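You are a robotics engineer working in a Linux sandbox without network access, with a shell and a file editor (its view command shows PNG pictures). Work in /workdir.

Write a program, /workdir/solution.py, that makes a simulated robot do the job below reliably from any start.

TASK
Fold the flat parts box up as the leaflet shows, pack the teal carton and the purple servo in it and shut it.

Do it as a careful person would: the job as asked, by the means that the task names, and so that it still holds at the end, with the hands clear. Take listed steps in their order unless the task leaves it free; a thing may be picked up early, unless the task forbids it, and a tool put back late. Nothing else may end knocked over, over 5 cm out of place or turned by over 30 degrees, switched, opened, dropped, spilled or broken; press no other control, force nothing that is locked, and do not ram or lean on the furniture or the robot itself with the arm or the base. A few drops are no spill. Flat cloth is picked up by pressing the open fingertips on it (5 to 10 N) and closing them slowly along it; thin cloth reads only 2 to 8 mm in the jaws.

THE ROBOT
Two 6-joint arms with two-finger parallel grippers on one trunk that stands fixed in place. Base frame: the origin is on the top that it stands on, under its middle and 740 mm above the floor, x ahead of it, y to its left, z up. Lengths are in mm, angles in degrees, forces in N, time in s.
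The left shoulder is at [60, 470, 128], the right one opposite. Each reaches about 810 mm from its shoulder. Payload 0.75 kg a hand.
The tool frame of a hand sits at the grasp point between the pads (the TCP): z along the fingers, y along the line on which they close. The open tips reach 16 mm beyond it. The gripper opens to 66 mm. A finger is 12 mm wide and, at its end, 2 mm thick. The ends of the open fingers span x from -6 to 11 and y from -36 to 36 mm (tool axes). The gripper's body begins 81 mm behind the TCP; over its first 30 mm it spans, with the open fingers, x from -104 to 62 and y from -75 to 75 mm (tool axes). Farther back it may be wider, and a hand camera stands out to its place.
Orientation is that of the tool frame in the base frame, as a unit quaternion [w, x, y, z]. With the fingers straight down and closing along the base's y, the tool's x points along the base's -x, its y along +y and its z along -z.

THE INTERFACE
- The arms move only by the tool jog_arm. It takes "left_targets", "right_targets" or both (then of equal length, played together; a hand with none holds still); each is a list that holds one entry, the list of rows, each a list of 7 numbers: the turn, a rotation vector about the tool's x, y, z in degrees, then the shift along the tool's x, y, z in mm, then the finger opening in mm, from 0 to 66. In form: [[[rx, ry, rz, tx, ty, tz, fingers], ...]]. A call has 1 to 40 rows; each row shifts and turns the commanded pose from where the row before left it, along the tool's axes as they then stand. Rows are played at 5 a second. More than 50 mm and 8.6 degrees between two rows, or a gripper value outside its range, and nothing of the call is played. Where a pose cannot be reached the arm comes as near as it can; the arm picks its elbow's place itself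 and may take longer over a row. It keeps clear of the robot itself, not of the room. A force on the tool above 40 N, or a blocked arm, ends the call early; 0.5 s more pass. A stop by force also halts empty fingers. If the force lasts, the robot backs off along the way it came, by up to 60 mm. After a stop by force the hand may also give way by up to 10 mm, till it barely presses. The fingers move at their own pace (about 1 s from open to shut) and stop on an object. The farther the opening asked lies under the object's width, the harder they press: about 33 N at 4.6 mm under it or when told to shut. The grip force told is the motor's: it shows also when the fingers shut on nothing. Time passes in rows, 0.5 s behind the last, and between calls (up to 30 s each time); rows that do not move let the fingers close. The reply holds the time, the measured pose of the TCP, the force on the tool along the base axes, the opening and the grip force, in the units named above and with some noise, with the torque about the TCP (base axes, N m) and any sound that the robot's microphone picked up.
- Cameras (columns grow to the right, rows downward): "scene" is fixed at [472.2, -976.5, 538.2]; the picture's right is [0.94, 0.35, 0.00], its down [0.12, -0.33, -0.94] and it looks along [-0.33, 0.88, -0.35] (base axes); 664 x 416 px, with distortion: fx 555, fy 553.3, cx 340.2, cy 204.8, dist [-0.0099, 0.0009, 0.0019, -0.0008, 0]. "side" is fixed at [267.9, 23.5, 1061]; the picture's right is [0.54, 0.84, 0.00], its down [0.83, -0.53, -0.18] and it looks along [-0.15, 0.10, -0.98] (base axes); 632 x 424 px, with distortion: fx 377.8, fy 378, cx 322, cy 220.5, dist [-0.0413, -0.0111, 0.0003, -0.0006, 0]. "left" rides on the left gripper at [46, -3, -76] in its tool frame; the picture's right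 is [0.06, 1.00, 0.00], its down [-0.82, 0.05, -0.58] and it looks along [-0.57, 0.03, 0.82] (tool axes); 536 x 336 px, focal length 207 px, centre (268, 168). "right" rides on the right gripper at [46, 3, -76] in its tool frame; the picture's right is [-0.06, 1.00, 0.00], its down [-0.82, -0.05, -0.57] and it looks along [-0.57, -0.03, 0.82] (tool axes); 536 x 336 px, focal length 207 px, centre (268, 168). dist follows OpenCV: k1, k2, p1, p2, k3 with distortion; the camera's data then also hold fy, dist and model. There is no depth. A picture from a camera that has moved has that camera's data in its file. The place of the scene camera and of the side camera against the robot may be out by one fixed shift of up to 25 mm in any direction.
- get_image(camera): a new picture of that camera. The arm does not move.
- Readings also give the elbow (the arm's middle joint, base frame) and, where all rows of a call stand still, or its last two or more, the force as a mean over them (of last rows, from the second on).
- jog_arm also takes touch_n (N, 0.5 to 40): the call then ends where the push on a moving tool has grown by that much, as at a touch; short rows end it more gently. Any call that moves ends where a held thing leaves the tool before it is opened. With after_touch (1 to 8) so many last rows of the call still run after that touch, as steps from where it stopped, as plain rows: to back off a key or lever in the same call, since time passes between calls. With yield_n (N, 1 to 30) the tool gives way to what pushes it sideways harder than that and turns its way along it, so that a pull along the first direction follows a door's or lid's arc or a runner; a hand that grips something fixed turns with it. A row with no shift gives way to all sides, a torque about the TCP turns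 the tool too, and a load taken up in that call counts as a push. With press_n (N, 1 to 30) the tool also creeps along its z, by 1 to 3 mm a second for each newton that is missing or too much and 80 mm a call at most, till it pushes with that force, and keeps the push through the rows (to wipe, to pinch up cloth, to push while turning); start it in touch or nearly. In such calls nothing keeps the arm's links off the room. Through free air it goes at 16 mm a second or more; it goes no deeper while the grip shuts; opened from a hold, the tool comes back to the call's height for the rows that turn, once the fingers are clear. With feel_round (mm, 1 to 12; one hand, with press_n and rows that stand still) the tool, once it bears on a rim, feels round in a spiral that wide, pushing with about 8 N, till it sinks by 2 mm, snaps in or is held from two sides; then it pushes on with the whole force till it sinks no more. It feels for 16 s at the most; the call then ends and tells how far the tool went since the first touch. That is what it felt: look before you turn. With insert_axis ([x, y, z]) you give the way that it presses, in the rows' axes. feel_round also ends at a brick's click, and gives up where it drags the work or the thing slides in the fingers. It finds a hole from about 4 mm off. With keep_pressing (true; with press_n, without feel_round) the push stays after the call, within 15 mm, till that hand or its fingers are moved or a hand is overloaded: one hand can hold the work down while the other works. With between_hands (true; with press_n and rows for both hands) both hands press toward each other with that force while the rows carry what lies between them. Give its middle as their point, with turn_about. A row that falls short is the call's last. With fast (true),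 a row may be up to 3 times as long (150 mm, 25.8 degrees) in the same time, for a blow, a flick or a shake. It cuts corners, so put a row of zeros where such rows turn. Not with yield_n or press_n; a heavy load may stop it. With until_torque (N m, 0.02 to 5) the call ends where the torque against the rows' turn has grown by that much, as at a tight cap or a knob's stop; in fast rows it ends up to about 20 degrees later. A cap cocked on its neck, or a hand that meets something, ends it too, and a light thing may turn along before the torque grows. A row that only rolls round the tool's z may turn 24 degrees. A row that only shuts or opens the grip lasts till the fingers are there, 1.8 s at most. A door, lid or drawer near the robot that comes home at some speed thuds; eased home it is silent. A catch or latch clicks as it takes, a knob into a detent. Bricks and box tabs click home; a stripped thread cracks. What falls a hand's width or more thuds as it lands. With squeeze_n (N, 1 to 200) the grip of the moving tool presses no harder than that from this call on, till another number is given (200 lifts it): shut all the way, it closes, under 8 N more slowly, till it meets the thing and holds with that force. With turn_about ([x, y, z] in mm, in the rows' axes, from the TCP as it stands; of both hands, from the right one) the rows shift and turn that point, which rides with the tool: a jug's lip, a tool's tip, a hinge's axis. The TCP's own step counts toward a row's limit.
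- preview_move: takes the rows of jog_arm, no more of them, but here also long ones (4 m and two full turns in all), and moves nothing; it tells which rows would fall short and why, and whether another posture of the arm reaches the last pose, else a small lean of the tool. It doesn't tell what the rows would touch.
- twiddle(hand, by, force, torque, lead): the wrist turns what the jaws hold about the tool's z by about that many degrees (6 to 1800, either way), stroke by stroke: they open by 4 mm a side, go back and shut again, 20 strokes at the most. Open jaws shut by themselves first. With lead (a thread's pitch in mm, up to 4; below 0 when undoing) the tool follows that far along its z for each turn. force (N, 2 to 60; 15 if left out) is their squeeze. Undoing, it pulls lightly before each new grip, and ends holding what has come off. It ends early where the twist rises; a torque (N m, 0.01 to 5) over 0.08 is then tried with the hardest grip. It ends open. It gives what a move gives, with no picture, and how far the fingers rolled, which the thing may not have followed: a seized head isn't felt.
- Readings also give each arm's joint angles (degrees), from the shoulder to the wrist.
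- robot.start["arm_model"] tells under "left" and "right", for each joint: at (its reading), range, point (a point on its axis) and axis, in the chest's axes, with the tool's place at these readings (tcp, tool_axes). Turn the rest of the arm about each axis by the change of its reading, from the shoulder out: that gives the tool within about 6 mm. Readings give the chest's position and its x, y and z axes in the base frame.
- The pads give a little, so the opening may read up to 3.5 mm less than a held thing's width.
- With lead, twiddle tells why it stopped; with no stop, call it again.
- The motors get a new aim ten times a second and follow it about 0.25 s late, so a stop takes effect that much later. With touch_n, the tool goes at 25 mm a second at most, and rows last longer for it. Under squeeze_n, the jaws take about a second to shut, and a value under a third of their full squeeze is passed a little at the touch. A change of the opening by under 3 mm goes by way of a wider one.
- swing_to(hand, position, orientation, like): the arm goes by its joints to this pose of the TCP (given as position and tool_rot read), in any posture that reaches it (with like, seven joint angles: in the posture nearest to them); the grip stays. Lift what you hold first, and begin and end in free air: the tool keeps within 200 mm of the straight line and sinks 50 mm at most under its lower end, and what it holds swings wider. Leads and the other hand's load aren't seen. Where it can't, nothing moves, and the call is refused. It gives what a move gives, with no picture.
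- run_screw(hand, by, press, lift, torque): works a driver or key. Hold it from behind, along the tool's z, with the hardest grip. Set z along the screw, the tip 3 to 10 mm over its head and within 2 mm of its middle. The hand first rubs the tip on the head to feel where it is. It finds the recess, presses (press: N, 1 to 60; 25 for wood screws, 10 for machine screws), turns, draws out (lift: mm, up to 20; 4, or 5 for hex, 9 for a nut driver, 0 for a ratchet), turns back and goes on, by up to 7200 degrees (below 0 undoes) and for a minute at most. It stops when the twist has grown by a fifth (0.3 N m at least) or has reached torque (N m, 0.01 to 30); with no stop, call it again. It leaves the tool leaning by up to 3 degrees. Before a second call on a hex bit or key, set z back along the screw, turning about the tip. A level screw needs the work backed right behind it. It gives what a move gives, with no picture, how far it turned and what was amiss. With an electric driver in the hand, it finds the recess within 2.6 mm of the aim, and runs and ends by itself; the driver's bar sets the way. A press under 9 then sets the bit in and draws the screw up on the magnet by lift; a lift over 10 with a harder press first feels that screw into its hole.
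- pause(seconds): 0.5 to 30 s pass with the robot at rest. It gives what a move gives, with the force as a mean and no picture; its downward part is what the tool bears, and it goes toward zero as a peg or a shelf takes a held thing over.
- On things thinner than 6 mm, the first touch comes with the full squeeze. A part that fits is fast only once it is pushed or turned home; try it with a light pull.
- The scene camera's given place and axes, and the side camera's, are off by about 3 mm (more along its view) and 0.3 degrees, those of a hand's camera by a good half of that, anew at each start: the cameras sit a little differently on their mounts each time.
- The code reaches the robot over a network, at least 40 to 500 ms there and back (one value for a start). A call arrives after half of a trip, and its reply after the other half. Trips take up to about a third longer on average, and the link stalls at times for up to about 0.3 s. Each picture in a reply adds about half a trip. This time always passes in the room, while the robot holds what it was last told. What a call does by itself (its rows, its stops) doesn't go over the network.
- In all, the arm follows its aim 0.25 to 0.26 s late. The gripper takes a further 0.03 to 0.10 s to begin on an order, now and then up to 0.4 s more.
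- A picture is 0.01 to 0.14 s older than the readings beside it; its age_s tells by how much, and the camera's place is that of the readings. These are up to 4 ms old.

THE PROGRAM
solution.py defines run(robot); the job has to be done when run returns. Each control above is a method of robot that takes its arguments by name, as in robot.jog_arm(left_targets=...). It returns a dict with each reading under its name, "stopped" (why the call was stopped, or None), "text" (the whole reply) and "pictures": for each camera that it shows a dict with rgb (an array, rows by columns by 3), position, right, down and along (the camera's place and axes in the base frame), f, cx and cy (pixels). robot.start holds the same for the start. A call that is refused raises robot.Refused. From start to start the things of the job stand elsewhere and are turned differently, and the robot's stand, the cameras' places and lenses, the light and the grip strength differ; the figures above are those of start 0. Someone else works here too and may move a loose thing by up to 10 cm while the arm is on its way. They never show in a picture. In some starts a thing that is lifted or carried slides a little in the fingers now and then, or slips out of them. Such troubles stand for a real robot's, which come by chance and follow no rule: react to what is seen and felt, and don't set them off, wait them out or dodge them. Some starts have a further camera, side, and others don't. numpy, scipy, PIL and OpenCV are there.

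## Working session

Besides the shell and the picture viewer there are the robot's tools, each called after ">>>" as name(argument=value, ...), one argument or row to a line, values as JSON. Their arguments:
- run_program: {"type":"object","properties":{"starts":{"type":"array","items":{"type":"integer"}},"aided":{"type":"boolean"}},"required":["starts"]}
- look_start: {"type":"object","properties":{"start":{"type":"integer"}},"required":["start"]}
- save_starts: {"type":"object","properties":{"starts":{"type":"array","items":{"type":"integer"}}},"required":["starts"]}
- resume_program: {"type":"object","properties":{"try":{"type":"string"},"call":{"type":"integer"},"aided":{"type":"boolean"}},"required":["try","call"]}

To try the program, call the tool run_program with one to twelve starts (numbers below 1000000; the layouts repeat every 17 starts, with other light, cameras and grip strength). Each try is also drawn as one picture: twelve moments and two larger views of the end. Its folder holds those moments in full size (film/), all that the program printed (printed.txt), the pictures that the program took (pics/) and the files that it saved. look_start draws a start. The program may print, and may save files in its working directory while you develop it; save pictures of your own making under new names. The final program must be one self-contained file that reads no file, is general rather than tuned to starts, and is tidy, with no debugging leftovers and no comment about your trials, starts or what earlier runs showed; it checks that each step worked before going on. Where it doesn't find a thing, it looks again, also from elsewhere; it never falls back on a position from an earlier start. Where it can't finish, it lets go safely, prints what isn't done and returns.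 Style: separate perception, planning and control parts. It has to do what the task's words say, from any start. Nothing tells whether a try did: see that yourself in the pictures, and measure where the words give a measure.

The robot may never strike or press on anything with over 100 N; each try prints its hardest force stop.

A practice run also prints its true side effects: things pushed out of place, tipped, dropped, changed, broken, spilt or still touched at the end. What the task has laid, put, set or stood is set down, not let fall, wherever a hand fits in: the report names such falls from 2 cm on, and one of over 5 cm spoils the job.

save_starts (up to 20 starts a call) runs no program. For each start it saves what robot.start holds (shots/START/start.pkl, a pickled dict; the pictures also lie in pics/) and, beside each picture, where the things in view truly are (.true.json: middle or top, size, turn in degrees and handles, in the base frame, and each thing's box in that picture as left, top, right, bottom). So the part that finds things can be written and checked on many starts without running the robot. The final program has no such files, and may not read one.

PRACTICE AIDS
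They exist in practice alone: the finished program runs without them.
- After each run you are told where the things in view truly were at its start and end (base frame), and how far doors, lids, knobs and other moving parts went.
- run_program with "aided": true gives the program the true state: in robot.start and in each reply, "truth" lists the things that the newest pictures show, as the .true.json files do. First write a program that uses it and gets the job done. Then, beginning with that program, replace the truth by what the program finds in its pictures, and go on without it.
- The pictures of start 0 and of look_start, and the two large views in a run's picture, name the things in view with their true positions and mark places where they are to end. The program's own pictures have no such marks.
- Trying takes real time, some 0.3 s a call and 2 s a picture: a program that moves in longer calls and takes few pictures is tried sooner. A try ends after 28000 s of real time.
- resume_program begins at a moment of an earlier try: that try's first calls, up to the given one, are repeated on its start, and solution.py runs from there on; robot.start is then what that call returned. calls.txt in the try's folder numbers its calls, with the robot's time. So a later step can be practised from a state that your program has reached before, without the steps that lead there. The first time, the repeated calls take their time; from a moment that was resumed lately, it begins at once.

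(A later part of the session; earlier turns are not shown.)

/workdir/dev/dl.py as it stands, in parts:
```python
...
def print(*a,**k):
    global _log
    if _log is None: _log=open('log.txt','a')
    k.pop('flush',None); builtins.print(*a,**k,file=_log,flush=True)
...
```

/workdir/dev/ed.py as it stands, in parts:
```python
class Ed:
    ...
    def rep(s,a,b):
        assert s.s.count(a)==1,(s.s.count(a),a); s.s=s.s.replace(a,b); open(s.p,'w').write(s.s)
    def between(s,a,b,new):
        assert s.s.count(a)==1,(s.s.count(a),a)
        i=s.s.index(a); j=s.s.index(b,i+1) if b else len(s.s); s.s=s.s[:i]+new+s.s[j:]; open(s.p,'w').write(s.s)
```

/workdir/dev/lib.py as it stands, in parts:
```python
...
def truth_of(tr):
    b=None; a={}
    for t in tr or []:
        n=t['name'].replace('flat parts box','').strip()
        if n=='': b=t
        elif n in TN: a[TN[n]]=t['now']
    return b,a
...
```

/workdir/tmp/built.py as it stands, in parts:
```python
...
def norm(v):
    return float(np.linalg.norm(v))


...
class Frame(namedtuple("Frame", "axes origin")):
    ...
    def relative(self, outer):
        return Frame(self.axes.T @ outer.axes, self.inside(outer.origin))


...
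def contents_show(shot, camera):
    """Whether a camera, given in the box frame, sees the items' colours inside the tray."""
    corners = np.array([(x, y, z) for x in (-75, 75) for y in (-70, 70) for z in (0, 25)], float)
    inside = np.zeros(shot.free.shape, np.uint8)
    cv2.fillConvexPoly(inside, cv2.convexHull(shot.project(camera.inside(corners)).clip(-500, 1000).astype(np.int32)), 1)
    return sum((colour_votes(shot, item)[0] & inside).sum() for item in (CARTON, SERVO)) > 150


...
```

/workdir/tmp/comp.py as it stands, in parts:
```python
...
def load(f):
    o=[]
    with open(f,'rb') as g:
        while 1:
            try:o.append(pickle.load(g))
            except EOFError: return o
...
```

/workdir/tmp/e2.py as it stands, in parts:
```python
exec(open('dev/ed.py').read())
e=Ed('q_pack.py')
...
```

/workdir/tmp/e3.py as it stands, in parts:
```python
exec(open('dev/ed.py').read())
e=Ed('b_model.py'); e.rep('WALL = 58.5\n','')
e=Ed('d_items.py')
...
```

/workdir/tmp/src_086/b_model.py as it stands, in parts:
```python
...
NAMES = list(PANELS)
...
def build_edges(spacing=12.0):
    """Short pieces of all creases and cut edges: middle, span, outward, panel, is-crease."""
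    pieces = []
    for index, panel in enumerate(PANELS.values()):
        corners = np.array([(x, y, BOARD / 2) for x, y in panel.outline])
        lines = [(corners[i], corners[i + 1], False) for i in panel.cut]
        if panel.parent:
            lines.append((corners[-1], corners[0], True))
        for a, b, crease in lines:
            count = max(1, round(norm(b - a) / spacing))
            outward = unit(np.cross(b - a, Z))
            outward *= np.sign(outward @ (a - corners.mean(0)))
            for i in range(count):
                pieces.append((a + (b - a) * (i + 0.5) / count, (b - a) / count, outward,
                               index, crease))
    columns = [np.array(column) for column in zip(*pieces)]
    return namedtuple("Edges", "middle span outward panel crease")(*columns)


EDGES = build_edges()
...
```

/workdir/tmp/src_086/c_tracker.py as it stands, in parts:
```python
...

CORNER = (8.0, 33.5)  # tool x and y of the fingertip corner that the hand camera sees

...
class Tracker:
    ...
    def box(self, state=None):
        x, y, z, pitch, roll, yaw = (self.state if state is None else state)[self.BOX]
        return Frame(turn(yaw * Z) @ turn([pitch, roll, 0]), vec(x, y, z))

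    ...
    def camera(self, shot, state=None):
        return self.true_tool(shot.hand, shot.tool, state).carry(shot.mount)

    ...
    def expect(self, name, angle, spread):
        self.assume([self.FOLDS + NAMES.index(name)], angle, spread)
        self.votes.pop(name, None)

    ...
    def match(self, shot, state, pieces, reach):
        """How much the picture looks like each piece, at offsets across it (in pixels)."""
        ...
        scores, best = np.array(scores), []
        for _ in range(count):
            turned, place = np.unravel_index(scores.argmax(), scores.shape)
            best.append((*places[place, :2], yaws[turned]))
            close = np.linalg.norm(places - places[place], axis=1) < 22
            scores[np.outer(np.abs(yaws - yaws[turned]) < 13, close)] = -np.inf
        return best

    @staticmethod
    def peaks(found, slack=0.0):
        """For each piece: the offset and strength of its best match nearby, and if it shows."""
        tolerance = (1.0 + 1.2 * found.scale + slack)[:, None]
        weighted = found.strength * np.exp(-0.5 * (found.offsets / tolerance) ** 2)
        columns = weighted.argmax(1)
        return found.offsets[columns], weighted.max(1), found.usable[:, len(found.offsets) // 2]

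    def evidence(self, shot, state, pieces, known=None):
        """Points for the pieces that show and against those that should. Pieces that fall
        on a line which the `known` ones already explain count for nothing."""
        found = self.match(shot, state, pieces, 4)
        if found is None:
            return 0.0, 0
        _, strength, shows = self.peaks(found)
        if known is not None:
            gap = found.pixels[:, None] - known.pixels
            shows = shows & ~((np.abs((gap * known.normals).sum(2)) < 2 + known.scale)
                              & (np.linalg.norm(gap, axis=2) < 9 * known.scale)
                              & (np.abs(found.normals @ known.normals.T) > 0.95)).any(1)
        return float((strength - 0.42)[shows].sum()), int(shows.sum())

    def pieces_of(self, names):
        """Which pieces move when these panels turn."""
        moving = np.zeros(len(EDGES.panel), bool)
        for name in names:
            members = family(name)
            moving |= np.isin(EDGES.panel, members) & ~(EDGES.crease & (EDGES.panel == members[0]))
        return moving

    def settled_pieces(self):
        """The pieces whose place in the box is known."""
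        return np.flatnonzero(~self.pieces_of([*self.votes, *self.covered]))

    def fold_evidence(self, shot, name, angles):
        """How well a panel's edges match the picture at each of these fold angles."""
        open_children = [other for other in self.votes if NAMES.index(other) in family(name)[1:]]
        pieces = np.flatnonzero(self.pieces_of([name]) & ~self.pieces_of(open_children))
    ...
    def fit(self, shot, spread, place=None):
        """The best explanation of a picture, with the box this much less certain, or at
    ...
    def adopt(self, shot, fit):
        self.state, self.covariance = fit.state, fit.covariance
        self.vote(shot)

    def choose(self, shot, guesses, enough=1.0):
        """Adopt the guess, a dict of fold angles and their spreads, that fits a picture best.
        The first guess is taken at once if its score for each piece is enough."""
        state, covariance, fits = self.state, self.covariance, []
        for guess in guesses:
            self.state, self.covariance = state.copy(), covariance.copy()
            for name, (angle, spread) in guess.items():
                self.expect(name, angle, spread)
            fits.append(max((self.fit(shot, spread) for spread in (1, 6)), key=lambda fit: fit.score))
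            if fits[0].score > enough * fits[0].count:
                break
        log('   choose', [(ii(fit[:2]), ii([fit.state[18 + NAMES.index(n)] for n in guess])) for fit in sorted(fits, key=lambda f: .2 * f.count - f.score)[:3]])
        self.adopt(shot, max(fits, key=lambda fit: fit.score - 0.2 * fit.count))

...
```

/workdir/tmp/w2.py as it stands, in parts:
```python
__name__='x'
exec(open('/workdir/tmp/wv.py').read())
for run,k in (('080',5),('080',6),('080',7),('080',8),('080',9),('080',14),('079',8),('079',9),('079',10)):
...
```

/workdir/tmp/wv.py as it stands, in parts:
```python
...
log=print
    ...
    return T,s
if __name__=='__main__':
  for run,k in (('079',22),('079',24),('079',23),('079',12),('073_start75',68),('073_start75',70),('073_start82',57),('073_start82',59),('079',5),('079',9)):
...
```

View /workdir/tmp/m.png

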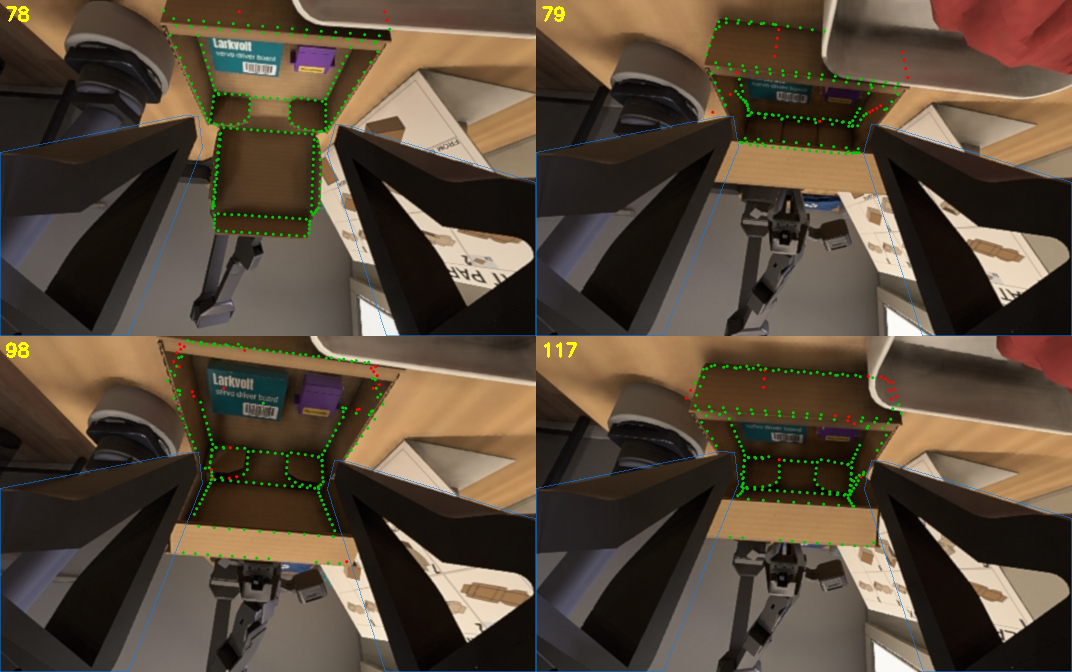

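```bash
cd /workdir && for s in 109 112 114 117 118 119 120; do dev/K 086_start$s bend_flap 12 | grep -v " !\|pu[0-9]" | cut -c1-100; done
```

```text
# 086_start109
 ba63 b39 l37 f0 (2 149 47) F(2 7 1) g36/0 L51) T(177 -8 2 180 0)
 tw95 b39 l37 f0 (3 172 205) F(3 -17 -4) g66/0 L-34) T(177 -8 2 180 0)
 tw98 b22 l61 f41 (3 135 196) F(-5 20 7) g2/30 L-33) T(181 3 2 178 0)
 tw02 b36 l17 f135 (-1 167 172) F(3 -14 7) g2/30 L-77) T(187 16 10 -180 4)
 C81l (177 13 179) T(178 19 178) b-99/38 l25/41
 su15 l25 f76 (5 -39 208) F(3 -8 -2) g66/0 L-38) T(178 19 2 178 0)
 fe01 l25 f76 (1 -80 26) F(-0 2 6) g9/30 L3) T(178 25 2 178 0)
 C85l (170 -21 179) T(170 -15 179) b-99/35 l25/38
 su15 l25 f76 (4 -36 207) F(4 -9 -2) g66/0 L-38) T(170 -15 2 179 0)
 ba63 b38 l26 f76 (1 153 44) F(2 7 1) g36/0 L51) T(170 -15 2 179 0)
 ri54 b73 l39 (-1 91 67) F(1 9 2) g36/0 L51) T(170 -10 2 178 0)
# 086_start112
 ba63 b52 l55 f-1 (1 136 53) F(2 7 2) g36/0 L51) T(173 -27 2 178 0)
 tw95 b52 l55 f-1 (1 107 219) F(1 -2 3) g66/0 L-34) T(173 -27 2 178 0)
 tw98 b46 l55 f24 (0 102 195) F(-6 17 5) g2/33 L-33) T(177 -22 2 176 0)
 tw02 b17 l57 f112 (-4 163 176) F(2 -16 9) g2/33 L-79) T(182 3 9 173 5)
 ri54 b72 l54 (-1 91 69) F(1 11 6) g36/1 L52) T(184 10 2 172 0)
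 ri59 b91 l54 f64 (-3 66 65) F(0 -2 -0) g36/0 L51) T(185 13 2 171 0)
 ri72 b84 l61 f64 (0 62 77) F(2 6 -2) g64/0 L39) T(187 18 2 171 0)
 C88l (188 16 173) T(187 19 171) b84/89 l61/55 f64/65
# 086_start114
 ba63 b42 l50 f-11 (0 141 49) F(3 6 1) g36/0 L52) T(166 -16 2 180 0)
 tw95 b42 l50 f-11 (-2 131 214) F(3 -13 -2) g66/0 L-37) T(166 -16 2 180 0)
 tw98 b23 l71 f33 (-1 121 196) F(-5 16 4) g2/28 L-37) T(165 -23 2 -180 0)
 tw02 b39 l18 f137 (-7 167 175) F(2 -17 7) g2/28 L-75) T(144 -3 7 -180 3)
 ri54 b59 l58 (0 92 68) F(2 7 3) g36/0 L52) T(144 -8 2 178 0)
 ri59 b85 l53 f71 (-2 57 70) F(2 9 4) g36/0 L52) T(144 -7 2 179 0)
 ri72 b88 l58 f71 (-1 47 71) F(2 8 2) g64/1 L39) T(144 -1 2 179 0)
 C72l (152 -6 180) T(144 -1 179) b87/88 l58/57 f71/72
# 086_start117
 ba63 b36 l47 f-6 (1 147 49) F(4 6 2) g36/0 L51) T(174 -29 2 -175 0)
 tw95 b37 l47 f-6 (-1 162 212) F(4 -23 -6) g66/0 L-37) T(174 -29 2 -175 0)
 tw98 b28 l59 f39 (0 132 194) F(-5 22 4) g2/33 L-36) T(171 -23 2 -174 0)
 tw02 b33 l38 f122 (-3 168 180) F(1 -18 11) g2/32 L-74) T(165 -21 2 -178 0)
 ri54 b63 l58 (-3 94 67) F(7 18 7) g36/0 L51) T(163 -12 2 -175 0)
 ri59 b91 l69 f69 (-6 60 71) F(-1 2 3) g35/0 L52) T(167 -10 2 -173 0)
 ri72 b91 l74 f70 (-9 53 81) F(1 10 15) g63/0 L41) T(166 -9 1 -173 0)
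 C66l (168 0 186) T(166 -9 -173) b91/88 l74/75 f70/87
# 086_start118
 ba63 b33 l58 f-2 (1 145 46) F(3 7 -0) g36/0 L51) T(165 -23 2 179 0)
 tw95 b34 l58 f-2 (-2 134 210) F(5 -17 -4) g66/0 L-38) T(165 -23 2 179 0)
 tw98 b30 l62 f33 (-1 128 192) F(-5 19 4) g2/27 L-37) T(165 -21 2 179 0)
 tw02 b30 l44 f120 (-9 168 173) F(1 -27 7) g2/27 L-74) T(147 -18 2 -178 1)
 ri54 b77 l53 (-2 91 70) F(2 10 2) g36/0 L52) T(143 -23 2 176 0)
 ri59 b90 l65 f63 (-3 69 65) F(-0 3 -0) g36/1 L51) T(144 -23 2 176 0)
 ri72 b85 l66 f64 (1 59 75) F(2 8 0) g64/0 L39) T(144 -5 2 178 0)
 C68l (153 -9 180) T(144 -5 178) b85/87 l66/62 f64/73
# 086_start119
 ba63 b46 l51 f2 (-0 136 56) F(-3 7 0) g36/0 L50) T(161 28 2 1 0)
 tw95 b48 l51 f2 (-1 106 219) F(-3 -12 -3) g66/0 L-38) T(161 28 2 1 0)
 tw98 b45 l51 f31 (-1 103 204) F(5 15 5) g2/33 L-37) T(162 27 2 1 0)
 tw02 b32 l33 f131 (14 160 182) F(-5 -38 9) g2/33 L-74) T(166 -9 3 2 2)
 ri54 b67 l55 (1 93 68) F(-5 20 7) g35/0 L51) T(150 0 2 2 0)
 ri59 b91 l60 f72 (1 61 65) F(-4 24 7) g36/1 L50) T(149 0 2 2 0)
 ri72 b84 l61 f72 (1 51 77) F(-2 9 0) g64/0 L38) T(150 -8 2 1 0)
 C84r (157 -1 2) T(150 -8 1) b83/89 l61/55 f72/75
# 086_start120
 ba63 b46 l38 f-2 (0 146 53) F(2 7 2) g36/0 L51) T(175 -24 2 -180 0)
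 tw95 b46 l35 f-2 (2 165 209) F(6 -20 -4) g66/0 L-39) T(175 -22 2 -180 0)
 tw98 b33 l50 f46 (1 130 198) F(-6 20 4) g2/33 L-38) T(178 -7 2 179 0)
 tw02 b33 l35 f127 (-3 163 178) F(3 -19 8) g2/32 L-77) T(182 -3 3 179 1)
 ri54 b79 l46 (-0 91 66) F(1 8 1) g36/0 L51) T(168 1 2 178 0)
 ri59 b91 l48 f70 (-2 67 66) F(1 -2 2) g36/1 L51) T(171 5 2 178 0)
 ri72 b89 l59 f70 (0 60 77) F(2 8 -0) g64/0 L39) T(170 4 2 178 0)
 C91l (168 5 178) T(170 4 178) b89/87 l59/61 f70/76
```

```bash
cd /workdir && cat > dev/bk.py <<'E'
import pickle,glob,sys,re
for r in sorted(glob.glob('/workdir/runs/'+sys.argv[1]+'*')):
    last=None; out=[]
    stages=[(int(m.group(2)),m.group(1)) for m in re.finditer(r'== (\w+) call \d+ t(\d+)',open(r+'/log.txt').read())]
    for f in sorted(glob.glob(r+'/shot*.pkl')):
        d=pickle.load(open(f,'rb'))
        for t in d['truth'] or []:
            if t['name']=='white basket':
                c=tuple(round(v) for v in [*t['centre'][:2],t['yaw']])
                if last is None or max(abs(a-b) for a,b in zip(c,last))>2:
                    out.append(f"{f[-7:-4]}:{[s for tt,s in stages if tt<=d['r']['time']][-1]}{c}"); last=c
    if len(out)>1: print(r[-12:],*out)
E
python3 dev/bk.py 085; python3 dev/bk.py 086; cat src/r_fold.py
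```

```text
085_start113 001:survey(275, 215, -90) 049:tip_tray(278, 225, -92) 081:shut_lid(263, 255, -94)
086_start113 001:survey(275, 215, -90) 007:clear_work_place(281, 216, -89) 008:clear_work_place(290, 218, -88) 080:lower_lid(304, 223, -92)


HOLD = vec(4, -68, 0)  # where the far hand holds the floor down


class Folding(Bench):
    """Sides, ears and front wall: the steps that make a tray of the blank. Creases spring
    back, so each is bent well past its place."""

    def hold_front(self):
        """Bring the blank to the work place and hold its floor down with the far hand."""
        arms, station = self.arms, self.station(145, 188)
        if self.far in arms.pressing:
            arms.lift(self.near)
            if self.is_off_its_spot():
                self.release_front()
        if self.far not in arms.pressing:
            self.slide_box(station, HOLD)
            self.park(self.near)
            self.hold(self.far, *HOLD[:2], self.axes(self.far, 0, -28), opening=46, newtons=7)
        self.square(station)
        self.drag(self.far, station, tolerance=18)
        arms.keep_pressing(self.far, 25, 0)

    def release_front(self):
        """Lift the far hand, righting it on the way so that its wrist stays bent."""
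        self.arms.lift(self.far, 40)
        self.tracker.loosen_box(10, 2)
        self.arms.move(self.far, [self.at((0, -95, 85), self.axes(self.far, 0, -18), 46),
                                  self.view(self.far, 0, -170, 115, -14)(), STILL], step=25, free=True)

    def is_off_its_spot(self):
        return norm((self.tip(self.far) - HOLD)[:2]) > 20

    def hold_has_slipped(self):
        station = self.station(145, 188)
        return (self.far not in self.arms.pressing or self.is_off_its_spot() or abs(self.askew(station)) > 9
                or norm((station.origin - self.tracker.box().origin)[:2]) > 40)

    def pick_up_edge(self, beside, inward):
        """Give a flat panel a first bend: a fingertip on the table bears against its edge
        and rises slowly, so that the pad takes it along. Tells how high it got."""
        hand, arms, bearing = self.near, self.arms, 18
        inward = self.tracker.box().axes @ inward
        arms.settle(hand, beside)
        arms.press(hand, 4, [STILL] * 8)
        table, away = arms.tool(hand).origin[2], arms.shifted(hand, Z * 30 - inward * 2)
        arms.move(hand, [arms.shifted(hand, Z * 2), arms.shifted(hand, inward * (bearing + 14) + Z * 2), STILL], step=4)
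        reached, lag = 0.0, bearing
        for _ in range(24):
            push = np.clip(0.7 + 0.4 * (bearing - lag), 0.7, 2.5)
            arms.move(hand, [arms.shifted(hand, inward * push + Z * 3)], step=2)
            lag = (arms.goal(hand).origin - arms.tool(hand).origin) @ inward
            if lag < bearing / 4:
                break
            reached = arms.tool(hand).origin[2] - table
            if reached > 27:
                arms.wait(1)
                break
        arms.move(hand, [away, STILL], step=15, free=True)
        self.tracker.loosen_box(7, 2)
        return reached

    def swing(self, s, peak):
        """Push a side on round its crease. The pad sticks to the card, so each short step
        sets out from where the fingertip really is."""
        hand, arms = self.near, self.arms

        def polar():
            x, _, z = self.tip(hand, s * X) - (s * SIDE_X, 0, BOARD / 2)
            return np.hypot(x, z), heading((s * x, z)) % 360

        def onward(angle):
            return self.tracker.box().axes @ (Z * cos(angle) - s * X * sin(angle))

        for _ in range(10):
            (radius, angle), push = polar(), norm(arms.force(hand))
            if angle > peak - 2 or push > 35:
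                break
            step = min(radius * np.radians(peak - angle), np.interp(push, (18, 32), (8, 3)))
            lead = np.clip((arms.goal(hand).origin - arms.tool(hand).origin) @ onward(angle), 0, 22)
            goal = arms.tool(hand).origin + arms.eased(hand, onward(angle + 5)) * (lead + step)
            if not arms.move(hand, [Pose(Frame(arms.goal(hand).axes, goal))], step=5):
                break
        log('   swung', ii(polar()), ii(arms.force(hand)))

    def fold_side(self, s, attempt):
        hand, arms, tracker, name = self.near, self.arms, self.tracker, ("side", s)
        waiting = self.view(hand, s * 110, 50)

        def finger(x, z, lean=7, opening=OPEN, lean_y=0):
            return self.at((s * x, -30, z), self.axes(hand, s * lean, lean_y), opening, s * X)

        def on_side(angle, lean, opening):
            x, z = SIDE_X + 46 * cos(angle) + 1.5 * sin(angle), 1.5 + 46 * sin(angle)
            return finger(x, z, lean, opening, np.interp(angle, (70, 120), (0, 16)))

        def come_beside():
            if self.hold_has_slipped():
                self.hold_front()
            arms.travel(hand, waiting(), height=100)
            self.hover(hand, lambda: finger(SIDE_EDGE + 6, 30), height=100)

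        if tracker.angle(name) > 35:
            self.hover(hand, lambda: finger(SIDE_EDGE - 14, 90, 12), height=100)
            arms.settle(hand, finger(SIDE_EDGE - 14, 34, 20), tolerance=4)
        else:
            come_beside()
            for _ in range(5):
                if tracker.angle(name) >= 6.5:
                    break
                if self.hold_has_slipped():
                    come_beside()
                reached = self.pick_up_edge(finger(SIDE_EDGE + 6, 7), -s * X)
                tracker.expect(name, max(0.0, 0.9 * reached - 15), 1.5)
                self.look(hand)
            arms.move(hand, [finger(SIDE_EDGE + 6, 1), finger(137, 3, 12), finger(130, 16, 16),
                             finger(123, 32, 20), finger(113, 44, 20)], step=4, turn_step=2)
            tracker.loosen_box(4, 1)
            tracker.doubt(name, -2, 100, 55)
            if self.measure(hand, name) < 20:
                arms.lift(hand, 100)
                return False
        arms.follow(hand, [on_side(78, 20, 56), on_side(98, 22, 42), on_side(122, 26, 26)], most=(8, 8, 12))
        self.swing(s, min(162, 150 + 5 * attempt))
        self.dev(hand)
        arms.wait(12)
        arms.move(hand, [on_side(135, 24, 26), on_side(110, 24, 26), on_side(88, 20, 26),
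                         finger(101, 75, 15, 26), finger(104, 100, 10, OPEN), STILL], step=15)
        tracker.loosen_box(3, 1)
        tracker.doubt(name, -2, 110, 90)
        for t in (-1, 1):
            tracker.expect(("ear", s, t), -25, 12)
        angle = self.measure(hand, name, [self.view(hand, s * 130, 50), self.view(hand, s * 20, 50)])
        for t in (-1, 1):
            tracker.doubt(("ear", s, t), -55, 5, np.interp(angle, (78, 88, 96), (0, -15, -45)))
        arms.travel(hand, waiting(), height=100)
        self.look(hand)
        return angle > 83 - attempt

    def fold_sides(self):
        self.insist(self.near, "the blank is not at the work place", lambda _: self.hold_front() or True)
        for s in (-1, 1):
            self.insist(self.near, "a side does not stand", self.fold_side, s, attempts=5)

    def behind_ear(self, s, t, angle, z=None, frame=None):
        """One fingertip behind an ear at this angle. It works low, so that the side stays up."""
        gap = 1.5 + 6 * abs(sin(angle)) + 4 * max(0, -cos(angle))
        x = 96 - 46 * sin(angle) + gap * cos(angle)
        y = EAR_Y + 46 * cos(angle) + gap * sin(angle)
        z = z or np.interp(angle, (-20, 0, 30, 60, 90, 120, 150), (16, 18, 22, 25, 25, 22, 18))
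        lean_x = np.interp(angle, (-50, 20, 45, 90, 150), (12 if t > 0 else 0, 10, 10, 0, -8))
        lean_y = np.interp(angle, (0, 40, 90, 130), (-4, 5, 5, 0)) if t > 0 else -22
        roll = s * t * np.interp(angle, (60, 120), (0, 25))
        return self.at((s * x, t * y, z), self.axes(self.near if t > 0 else self.far, s * lean_x, lean_y, roll),
                       np.interp(angle, (10, 50), (OPEN, 36)), s * X, frame)

    def fold_ear(self, s, t, attempt):
        hand, arms, tracker = self.near if t > 0 else self.far, self.arms, self.tracker
        name, peak = ("ear", s, t), (152 if t > 0 else 158) + 5 * min(attempt, 2)

        def finger(angle, z=None):
            return self.behind_ear(s, t, angle, z)

        self.hover(hand, lambda: Pose(finger(tracker.angle(name) - 20, 85).frame, OPEN), height=90)
        start = tracker.angle(name) - 20
        arms.move(hand, [finger(start, 80), finger(start, None if t > 0 else 24), STILL], step=20)
        if t < 0:
            arms.settle(hand, finger(start), tolerance=4)
        if not arms.is_near(hand, finger(start).frame, 18):
            raise Snag("the finger does not get behind the ear")
        arms.move(hand, [finger(a) for a in np.arange(start, peak, 10)] + [finger(peak)] + [STILL] * 10, step=10)
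        self.dev(hand)
        arms.move(hand, [finger(a) for a in (130, 110, 90, 70)]
                  + [finger(70, 70), Pose(finger(70, 100).frame, OPEN), STILL], step=20)
        tracker.loosen_box(3, 1)
        tracker.expect(("side", s), tracker.angle(("side", s)) - 2, 4)
        tracker.doubt(name, -2, 120, 80)
        lean = min(0, 22 * t)
        return self.measure(hand, name, [self.view(hand, s * 40, t * 98, 100, lean),
                                         self.view(hand, s * 90, t * 60, 100, lean)]) > 76 - 3 * attempt

    def fold_back_ears(self):
        self.drag(self.far, self.station(160, 175))
        for s in (-1, 1):
            self.insist(self.near, "a back ear is not turned in", self.fold_ear, s, 1, attempts=4)

    def fold_front_ears(self):
        hand = self.near
        self.park(hand)
        self.release_front()
        self.hold(hand, 0, 50, self.across(hand), opening=40, newtons=14)
        for s in (int(self.lane), -int(self.lane)):
            self.insist(self.far, "a front ear is not turned in", self.fold_front_ear, s, attempts=4)

    def fold_front_ear(self, s, attempt):
        """Bring the box far enough from the mast for the far hand to get behind the ear."""
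        box, start = self.tracker.box(), self.tracker.angle(("ear", s, -1)) - 20
        for x in range(160, 211, 10):
            station = self.station(x, 208)
            tight = Frame(box.axes, station.origin - vec(1, self.lane, 0) * (8 + 3 * attempt))
            if self.arms.reaches(self.far, [self.behind_ear(s, -1, start, 85, tight)]
                                 + [self.behind_ear(s, -1, start + more, None, tight) for more in (0, 15, 30)]):
                break
        log('   station', x)
        self.drag(self.near, station)
        return self.fold_ear(s, -1, attempt)

    def on_side_wall(self, z, opening, x=SIDE_X, frame=None):
        """The near hand's grip on the side that faces the mast."""
        return self.at((-self.lane * x, 30, z), self.axes(self.near, 0, 10), opening, frame=frame)

    def grip_side(self, attempt):
        hand, arms, tracker = self.near, self.arms, self.tracker

        def over(z, opening):
            return self.on_side_wall(z, opening, SIDE_X + 35 * cos(tracker.angle(("side", -self.lane))))

        arms.lift(hand, 95)
        tracker.loosen_box(8, 2)
        self.hover(hand, lambda: over(95, OPEN), height=95)
        arms.settle(hand, over(70, 54))
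        arms.follow(hand, [over(24, 54)], step=15)
        arms.move(hand, [Pose(None, 0), STILL])
        self.dev(hand)
        if not 1 < arms.opening(hand) < 8 or self.tip(hand)[2] > 40:
            raise Snag("the fingers missed the side")
        tracker.state[:3] += tracker.box().axes @ X * (self.tip(hand)[0] + self.lane * SIDE_X)
        tracker.expect(("side", -self.lane), 90, 2)
        self.grip_height = self.tip(hand)[2]
        return True

    def carry_box(self, station):
        """Move the box by its gripped side."""
        poses = [self.on_side_wall(self.grip_height + up, 0, frame=station) for up in (3, 2)]
        self.arms.follow(self.near, poses, step=15)
        self.arms.move(self.near, [self.arms.shifted(self.near, -8 * Z), STILL], step=4)
        log('   carried', ii(self.arms.force(self.near)))
        self.tracker.place_box(*station.origin[:2], heading(station.axes[:, 0]), 6, 3)

    def raise_front_wall(self, attempt):
        """The near hand lifts the box, so that a far fingertip gets under the inner wall's
        edge. That finger curls the inner wall and pushes the front wall up."""
        hand, arms, tracker = self.far, self.arms, self.tracker

        def finger(y, z, lean=26):
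            return self.at((0, y, z), self.across(hand, -lean), OPEN, -Y)

        def under_wall(front, curl):
            return finger(*self.on_panel("inner", (0, 19 - INNER_EDGE, 0), front=front, top=curl / 2, inner=curl / 2)[1:])

        self.carry_box(self.station(160, 190))
        self.hover(hand, lambda: finger(-190, 90, 10), height=90)
        self.hover(hand, lambda: finger(-INNER_EDGE - 14, 45), height=60)
        arms.settle(hand, finger(-INNER_EDGE - 14, 8), tolerance=3)
        arms.move(self.near, [arms.shifted(self.near, Z * 42), STILL], step=10)
        arms.follow(hand, [finger(4 - INNER_EDGE, 4), finger(12 + 2 * attempt - INNER_EDGE, 4)])
        arms.move(self.near, [arms.shifted(self.near, -Z * 42), STILL], step=10)
        arms.move(hand, [finger(14 - INNER_EDGE, 10), under_wall(0, 35), under_wall(3, 52), under_wall(10, 64)], step=4)
        self.dev(hand)
        arms.move(hand, [under_wall(a, 66) for a in (20, 30, 40, 50, 60, 70, 77)] + [STILL] * 10, step=6)
        self.dev(hand)
        arms.move(hand, [under_wall(70, 50), finger(-150, 100, 20), finger(-160, 130, 20), STILL], step=20)
        tracker.loosen_box(4, 2)
        tracker.expect("top", 7, 6)
        tracker.expect("inner", 3, 4)
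        tracker.doubt("front", -2, 95, 45)
        return self.measure(hand, "front", [self.view(hand, 0, -150, 140, -10)]) > 30

    def fold_front(self):
        self.arms.travel(self.far, self.at((0, -190, 130), self.across(self.far, -10), OPEN))
        self.insist(self.near, "the box cannot be taken by its side", self.grip_side)
        self.insist(self.far, "the front wall does not rise", self.raise_front_wall, attempts=4)

    def set_side(self, s, attempt):
        """Creases stick: a side that was pushed out stays up again once it is pushed back."""
        hand, arms = self.far, self.arms

        def finger(x, z, opening=50):
            return self.at((s * x, -35, z), self.axes(hand, s * 8, -20), opening, s * X)

        self.hover(hand, lambda: finger(120, 95, OPEN), height=95)
        arms.move(hand, [finger(120, 80), finger(120, 44)], step=20)
        arms.settle(hand, finger(118, 42), tolerance=4)
        arms.move(hand, [finger(81, 46), STILL, STILL, finger(116, 42), finger(120, 95, OPEN)], step=8)
        self.tracker.expect(("side", s), 89, 3)
        return True

    def advance(self):
        self.arms.travel(self.far, self.at((0, -215, 130), self.across(self.far, -20), OPEN))
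        self.carry_box(self.station(160, 125))
        self.insist(self.far, "a side does not stand", self.set_side, int(self.lane))

    def astride(self, y, z, lean, opening=56):
        """The far hand's inner fingertip at this point, with the outer one behind it."""
        return self.at((0, y, z), self.across(self.far, -lean), opening, Y)

    def on_inner_wall(self, slope):
        """Astride the double wall, with the inner wall at this angle from the front wall."""
        y, z = -76 + 37 * sin(slope), 61 - 37 * cos(slope)
        return self.astride(y, z, np.interp(slope, (35, 100, 180), (8, 21, 25)), np.interp(slope, (35, 90), (38, 57)))

    def tip_inner_wall(self):
        """Right the front wall and turn the inner wall down into the tray."""
        hand, arms, tracker = self.far, self.arms, self.tracker

        def by_edge(back, up, opening):
            _, y, z = self.on_panel("inner", (0, -INNER_EDGE - 4, 0))
            return self.astride(y - back, z + up, 30, opening)

        def behind_wall(angle):
            return self.astride(-WALL_Y - 92 * cos(angle), 92 * sin(angle), 30, 16 if angle < 65 else 50)

        def on_front(angle, out=0, up=0):
            _, y, z = self.on_panel("front", (0, -WALL_Y - 46, 0), front=angle)
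            return self.at((0, y - out, z + up), self.across(hand, -30), OPEN, -Y)

        if tracker.angle("top") + tracker.angle("inner") < 70:
            self.hover(hand, lambda: by_edge(10, 30, OPEN), height=135)
            arms.settle(hand, by_edge(18, 10, 16), tolerance=4)
            arms.follow(hand, [by_edge(16, -12, 16), by_edge(8, -26, 16)]
                        + [behind_wall(a) for a in np.linspace(min(tracker.angle("front") + 8, 70), 75, 3)]
                        + [self.on_inner_wall(slope) for slope in (190, 160, 130, 105)])
            down = [self.astride(-39, 56, 17, 53)] + [self.on_inner_wall(slope) for slope in (62, 48, 36)]
        else:
            self.hover(hand, lambda: on_front(tracker.angle("front"), 22, 60), height=135)
            arms.settle(hand, on_front(tracker.angle("front"), 18, 14), tolerance=4)
            arms.follow(hand, [on_front(tracker.angle("front"), 14, 0)]
                        + [on_front(a) for a in np.linspace(tracker.angle("front"), 90, 4)]
                        + [self.astride(-31, 70, 22, 50), self.astride(-39, 58, 15, 42)])
            down = [self.astride(*place) for place in ((-43, 48, 12, 39), (-47, 39, 10, 36), (-52, 31, 8, 36))]
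        self.dev(hand)
        arms.follow(hand, down, most=(8, 10, 24))
        self.dev(hand)

    def pinch_double_wall(self, z):
        """Squeeze the two walls together. Rocking the hand lifts the tabs over the floor."""
        hand, arms = self.far, self.arms

        def pinch(lean, opening=0, gap=None):
            y = -WALL_Y - BOARD / 2 + (gap or arms.opening(hand)) / 2
            return self.at((0, y, z), self.across(hand, -lean), opening)

        arms.move(hand, [pinch(0, gap, gap) for gap in (30, 26, 22, 18)] + [pinch(0, 0, 14), STILL])
        self.dev(hand)
        for leans in ((5, 10, -3), (9, -4)):
            for lean in leans:
                arms.move(hand, [pinch(lean), STILL], turn_step=3)
                self.dev(hand)
            if arms.clicks:
                break
        return 5 < arms.opening(hand) < 11.5

    def close_double_wall(self):
        hand, arms = self.far, self.arms
        for z in (20, 5):
            arms.follow(hand, [self.astride(-53, z + 8, 3, 38)] + [self.astride(-53, z, 0, 38)] * 2, most=(8, 6, 30))
            self.dev(hand)
            if self.tip(hand)[2] > 40:
                return False
            if self.pinch_double_wall(self.tip(hand)[2]):
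                arms.move(hand, [STILL, Pose(None, 0), STILL], squeeze_n=5)
                self.dev(hand)
                arms.relax(hand)
                arms.move(hand, [Pose(None, 30)], squeeze_n=200)
                return True
        return False

    def wall_is_shut(self, likely):
        """Look whether the double wall has stayed shut or has sprung open again."""
        tracker = self.tracker
        tracker.loosen_box(5, 2)
        tracker.covered = [("ear", s, -1) for s in (-1, 1)]
        self.arms.travel(self.far, self.view(self.far, 0, -75, 125, -8)(), height=125)
        shut = [{"front": (90, 1), "top": (80, 1), "inner": (100, 1)}] if likely else []
        sprung = [{"front": (48, 6), "top": (top, 7), "inner": (inner, 9)}
                  for top, inner in ((35, 68), (56, 48), (52, 26), (42, 4), (10, 4))]
        tracker.choose(self.arms.shot(self.far), shut + sprung)
        return tracker.angle("front") > 80

    def seat_tabs(self):
        """Press on the wall's top until both tabs have clicked into the floor."""
        hand, arms = self.far, self.arms
        for x in (0, 22, -22):
            if arms.clicks >= 2:
                break
            self.hover(hand, self.view(hand, x, -75, 110, -8), height=110)
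            arms.settle(hand, self.view(hand, x, -75, 70, -8)(), tolerance=4)
            for newtons in (8, 16, 22):
                if arms.clicks < 2:
                    arms.press(hand, newtons, [STILL] * 8, arms.downward(hand))
            self.dev(hand)
            arms.lift(hand, 130)
        return arms.clicks >= 2

    def roll_inner_wall(self, attempt):
        self.tip_inner_wall()
        closed = self.close_double_wall()
        self.arms.move(self.far, [Pose(None, 46), STILL])
        self.arms.lift(self.far, 125, OPEN)
        return self.wall_is_shut(closed) and self.seat_tabs()

    def tuck_inner_wall(self):
        self.arms.clicks = 0
        self.insist(self.far, "the tabs of the inner wall are not home", self.roll_inner_wall, attempts=4)
```

```bash
cd /workdir && cat > tmp/e1.py <<'E'
exec(open('dev/ed.py').read())
e=Ed('c_tracker.py')
e.between('''    def evidence(self, shot, state, pieces, known=None):''','''    def pieces_of(self''','''    @staticmethod
    def coincide(found, known):
        """For each pair of pieces: whether they fall on the same stretch of line in the picture."""
        gap = found.pixels[:, None] - known.pixels
        return ((np.abs((gap * known.normals).sum(2)) < 2 + known.scale)
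                & (np.linalg.norm(gap, axis=2) < 9 * known.scale)
                & (np.abs(found.normals @ known.normals.T) > 0.95))

    def evidence(self, shot, state, pieces, known=None):
        """Points for the pieces that show and against those that should. Pieces that fall
        on a line which the `known` ones already explain count for nothing."""
        found = self.match(shot, state, pieces, 4)
        if found is None:
            return 0.0, 0
        _, strength, shows = self.peaks(found)
        if known is not None:
            shows = shows & ~self.coincide(found, known).any(1)
        return float((strength - 0.42)[shows].sum()), int(shows.sum())

    def merit(self, shot, state):
        """Ranks unlike guesses: a line counts once, however many pieces fall on it."""
        found = self.match(shot, state, self.settled_pieces(), 4)
        if found is None:
            return 0.0
        _, strength, shows = self.peaks(found)
        others = EDGES.line[found.pieces, None] != EDGES.line[found.pieces]
        shared = (self.coincide(found, found) & others).any(1)
        return float(((strength - MERIT) / (1 + shared))[shows].sum())

''')
e.rep("self.adopt(shot, max(fits, key=lambda fit: fit.score - 0.2 * fit.count))","self.adopt(shot, max(fits, key=lambda fit: self.merit(shot, fit.state)))")
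e.rep("[(ii(fit[:2]), ii([fit.state[18 + NAMES.index(n)] for n in guess])) for fit in sorted(fits, key=lambda f: .2 * f.count - f.score)[:3]]","*[ii([*fit[:2], self.merit(shot, fit.state)]) + ii([fit.state[18 + NAMES.index(n)] for n in guess]) for fit in sorted(fits, key=lambda f: -self.merit(shot, f.state))[:3]]")
e.rep('CORNER = (8.0','MERIT = 0.62\nCORNER = (8.0')
e=Ed('b_model.py')
e.rep("for a, b, crease in lines:","for line, (a, b, crease) in enumerate(lines, len(pieces)):")
e.rep("index, crease))","index, line, crease))")
e.rep("panel crease\")","panel line crease\")")
E
python3 tmp/e1.py; cat dev/ed.py; grep -n "def contents_show" -A16 src/*.py
cat > tmp/ch.py <<'E'
__name__='x'; exec(open('/workdir/tmp/wv.py').read())
import re,multiprocessing as mp,os
cv2.setNumThreads(1)
cases=[]
for r in sorted(glob.glob('/workdir/runs/08[2456]*')):
    L=open(r+'/log.txt').read().split('\n') if os.path.exists(r+'/log.txt') else []
    for i,l in enumerate(L):
        m=re.match(r'\s*C(\d+)[lr].*back=.*lid=.*flap=',l)
        if m: cases.append((os.path.basename(r),int(m.group(1))))
def work(c):
    T,s=load(*c); b,ang=truth_of(s.truth); out=[]
    down=not contents_show(s,T.box().relative(T.camera(s)))
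    fl=ang.get('flap',66)
    folds=[(88,79,95),(88,85,92),(88,91,88),(88,73,72),(88,75,62),(88,80,52),(88,83,62)] if down else [(88,l,f) for l in (42,50,57,64,70) for f in (fl+2 if fl>50 else 64,38,12)]
    st,cov=T.state,T.covariance
    for g in folds:
        T.state,T.covariance=st.copy(),cov.copy()
        for n,a,sp in zip(('back','lid','flap'),g,(1.4,3,5)): T.expect(n,a,sp)
        f=max((T.fit(s,sp) for sp in (1,6)),key=lambda f:f.score)
        ms=[]
        for m in (.42,.52,.62):
            globals()['MERIT']=m; ms.append(T.merit(s,f.state))
        out.append((g,[f.state[18+NAMES.index(n)] for n in('back','lid','flap')],[f.score-.2*f.count]+ms))
    return c,down,[ang.get(n,-99) for n in('back','lid','flap')],out
import sys; sys.modules['x']=sys.modules['__main__']
with mp.Pool(os.cpu_count()) as p: R=p.map(work,cases)
pickle.dump(R,open('/workdir/tmp/ch.pkl','wb'))
E
nproc; time OMP_NUM_THREADS=1 OPENBLAS_NUM_THREADS=1 python3 tmp/ch.py; cat > tmp/ch2.py <<'E'
import pickle,numpy as np
R=pickle.load(open('/workdir/tmp/ch.pkl','rb')); print(len(R))
ii=lambda v:'('+' '.join('%.0f'%a for a in v)+')'
for c,down,t,out in R:
    best=[max(out,key=lambda o:o[2][k])[1] for k in range(4)]
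    if t[2]>-90 and any(abs(b[2]-t[2])>12 for b in best): print(c,down,ii(t),*map(ii,best))
E
python3 tmp/ch2.py
```

```text
class Ed:
    def __init__(s,name): s.p='/workdir/src/'+name; s.s=open(s.p).read()
    def rep(s,a,b):
        assert s.s.count(a)==1,(s.s.count(a),a); s.s=s.s.replace(a,b); open(s.p,'w').write(s.s)
    def between(s,a,b,new):
        assert s.s.count(a)==1,(s.s.count(a),a)
        i=s.s.index(a); j=s.s.index(b,i+1) if b else len(s.s); s.s=s.s[:i]+new+s.s[j:]; open(s.p,'w').write(s.s)
src/d_items.py:27:def contents_show(shot, camera):
src/d_items.py-28-    """Whether a camera, given in the box frame, sees the items' colours inside the tray."""
src/d_items.py-29-    corners = np.array([(x, y, z) for x in (-75, 75) for y in (-70, 70) for z in (0, 25)], float)
src/d_items.py-30-    inside = np.zeros(shot.free.shape, np.uint8)
src/d_items.py-31-    cv2.fillConvexPoly(inside, cv2.convexHull(shot.project(camera.inside(corners)).clip(-500, 1000).astype(np.int32)), 1)
src/d_items.py-32-    return sum((colour_votes(shot, item)[0] & inside).sum() for item in (CARTON, SERVO)) > 150
src/d_items.py-33-
src/d_items.py-34-
src/d_items.py-35-def find_item(shot, camera, item, near, within, level=0.0):
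src/d_items.py-36-    """Fit the item's outline, lying at this level, to the picture; None if it is not there."""
src/d_items.py-37-    own, votes = colour_votes(shot, item)
src/d_items.py-38-    blocks = [np.array([(x, y, z) for x in b[:2] for y in b[2:4] for z in b[4:]], float)
src/d_items.py-39-              for b in item.blocks]
src/d_items.py-40-
src/d_items.py-41-    def match(x, y, yaw):
src/d_items.py-42-        """The votes inside the outline, and its area."""
src/d_items.py-43-        frame = camera.relative(Frame(turn(yaw * Z), vec(x, y, level)))
2
97
('082_start90', 66) False (84 60 54) (90 66 12) (90 66 12) (90 66 12) (90 66 12)
('082_start91', 95) True (88 94 86) (90 90 67) (90 90 67) (90 90 67) (89 92 88)
('084_start100', 65) False (87 56 68) (89 54 69) (89 53 24) (89 53 24) (88 55 69)
('084_start100', 67) True (87 83 94) (88 83 92) (88 70 71) (88 70 71) (88 70 71)
('084_start102', 75) False (90 57 68) (88 59 70) (87 62 56) (89 57 71) (89 57 71)
('084_start102', 79) True (87 81 94) (87 81 78) (87 81 78) (87 81 78) (87 81 78)
('084_start103', 78) False (90 60 70) (87 65 70) (88 63 52) (87 65 70) (87 65 70)
('084_start109', 74) False (60 47 -12) (90 59 70) (90 59 70) (90 59 70) (90 59 70)
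('084_start109', 76) True (44 46 -13) (90 86 95) (90 86 53) (90 86 95) (90 86 95)
('084_start109', 77) True (-99 35 -13) (89 87 58) (89 87 58) (89 87 58) (89 87 92)
('084_start111', 93) True (87 82 94) (88 83 93) (88 83 93) (88 83 93) (88 71 71)
('084_start111', 94) True (88 93 87) (89 89 92) (89 89 62) (89 89 62) (89 89 62)
('084_start94', 77) False (88 58 46) (88 58 41) (90 55 10) (88 58 41) (88 58 41)
('084_start94', 78) False (-99 45 46) (85 30 63) (85 40 35) (85 30 63) (85 30 63)
('084_start94', 86) True (87 83 93) (88 71 70) (88 71 70) (88 71 70) (88 71 70)
('084_start94', 88) True (87 84 93) (88 72 59) (88 72 59) (88 72 59) (88 72 59)
('084_start94', 97) True (90 89 91) (91 89 92) (90 87 52) (90 87 52) (90 87 52)
('085_start110', 88) True (88 93 87) (88 81 95) (87 81 62) (88 81 95) (88 81 95)
('085_start113', 78) False (84 61 54) (88 68 4) (89 55 56) (89 55 56) (89 56 48)
('085_start94', 76) True (87 86 92) (87 73 50) (87 73 50) (87 73 50) (87 73 50)
('086_start113', 79) False (90 53 61) (90 68 13) (89 69 12) (89 69 12) (89 69 12)
('086_start113', 140) False (70 48 76) (88 47 37) (87 36 52) (87 36 78) (88 47 37)
('086_start118', 70) True (88 88 91) (88 70 69) (88 70 69) (88 70 69) (88 70 69)
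('086_start119', 86) True (87 86 92) (88 73 62) (89 83 95) (89 83 95) (88 73 62)
('086_start120', 91) False (89 59 70) (89 58 76) (89 60 56) (89 60 56) (89 60 56)
real	2m16.377s
user	4m7.890s
sys	0m1.057s
```

```bash
cd /workdir && cp tmp/src_086/c_tracker.py tmp/src_086/b_model.py src/ && W=140 N=22 dev/C 086_start113 survey; W=130 dev/C 086_start113 bend_flap | sed -n 2,22p
```

```text
# 086_start113
== survey call 0 t0
 survey [('left', '(194 46 -35)', '(-2 244)'), ('right', '(46 -172 151)', '(84 212)')]
 spot teal carton ('(78 274 32)', 0.71) ['(48 259 8 -149 0)']
 spot purple servo None ['(77 79 10 63 0)']
 spot purple servo ('(93 91 256)', 0.47) ['(77 79 10 63 0)']
== clear_work_place call 4 t7
 spot purple servo ('(92 90 58)', 0.4) ['(77 79 10 63 0)']
 spot purple servo ('(92 86 63)', 0.4) ['(77 79 10 63 0)']
 spot purple servo ('(128 164 60)', 0.68) ['(114 159 10 65 0)']
 spot purple servo ('(132 165 62)', 0.48) ['(114 159 10 65 0)']
 spot purple servo ('(127 164 243)', 0.48) ['(114 159 10 65 0)']
 touch 8
 set down (33 181 8) (-0 -3 9)
 spot purple servo ('(43 176 87)', 0.41) ['(20 173 10 92 0)']
== fold_sides call 27 t50
 slid (69 -9) rest (-2 -2) lead (-1 -6 -3) (0 11 8)
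 holds left 7 (2 -9 12)
 holds left 7 (3 -9 12)
 slid (86 -40) rest (3 1) lead (0 -1 -4) (-8 -13 35)
 L12r LOST -5/137 (145 -192 179) T(129 -195 161)
 squared (131 -186 160) T(129 -195 161)
 holds left 7 (1 -5 11)
== bend_flap call 487 t786
 L76l 115/225 (170 -24 179) T(168 -29 178) lid=43/38 flap=-5/1 w+=96/101
 >back_u2063 t799 back=43 lid=43 flap=-5 w-=92 w+=96 (1 141 53) F(4 7 -0) g36/0 lean(-0 51) T(168 -29 2 178 0)
 L77l 59/112 (171 -24 179) T(168 -29 178) e+-~84 lid=43/39 flap=-5/0 w+=96/101
 >twist_2095 t808 back=44 lid=44 flap=-5 w-=92 w+=96 (-0 140 217) F(1 -7 2) g66/0 lean(-3 -34) T(168 -29 2 178 0)
 >twist_2098 t811 back=39 lid=52 flap=31 w-=92 w+=96 (1 128 194) F(-6 25 8) g2/34 lean(-4 -32) T(169 -27 2 178 0)
 >twist_2102 t818 back=19 lid=57 flap=107 w-=92 w+=96 (-5 161 180) F(4 -16 9) g2/34 lean(-3 -78) T(193 -6 3 -179 1)
 L78l 109/204 (174 -11 179) T(176 -8 179) front=90/84 back=33/40 lid=45/38 flap=61/68[5] w+=96/102
== lower_lid call 516 t836
 >right_2154 t846 back=63 lid=58 w-=92 w+=96 (0 93 67) F(4 17 6) g36/0 lean(-0 51) T(177 -6 2 179 0)
 !526 stopped in row 18 (right hand): the force on the tool change
#526 right_back_wall2157 N (-2 59 69) lag(0 0 0) F(2 0 1) g36 q(66 -2 141 119 18 -42) stopped in row 18 (right hand): the force on
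 >right_2159 t851 back=90 lid=53 flap=61 w-=92 w+=93 (-2 59 69) F(2 0 1) g36/0 lean(0 52) T(180 -3 2 178 0)
 front finger (8 -92 42)
 >right_2172 t857 back=90 lid=53 flap=61 w-=92 w+=93 (-3 53 77) F(1 13 14) g63/0 lean(1 41) T(180 -2 1 178 0)
 choose [('(60 140)', '(90 68 13)'), ('(54 119)', '(89 54 65)'), ('(54 119)', '(88 56 65)')]
 C79l (176 -6 178) T(180 -2 178) back=90/90 lid=53/68 flap=61/13
 >lid_st2189 t859 back=90 lid=53 flap=61 w-=92 w+=93 (4 -146 155) F(1 -1 -7) g66/0 lean(-0 -36) T(180 -1 1 178 0)
 L80l 51/107 (174 -14 178) T(175 -13 178) front=90/85 back~45 lid=52/45 flap=61/13 w+=93/102
 choose [('(81 161)', '(47 49)')]
 C81l (174 -14 178) T(175 -13 178) back=-99/47 lid=52/49 w-=92/86 w+=93/90
```

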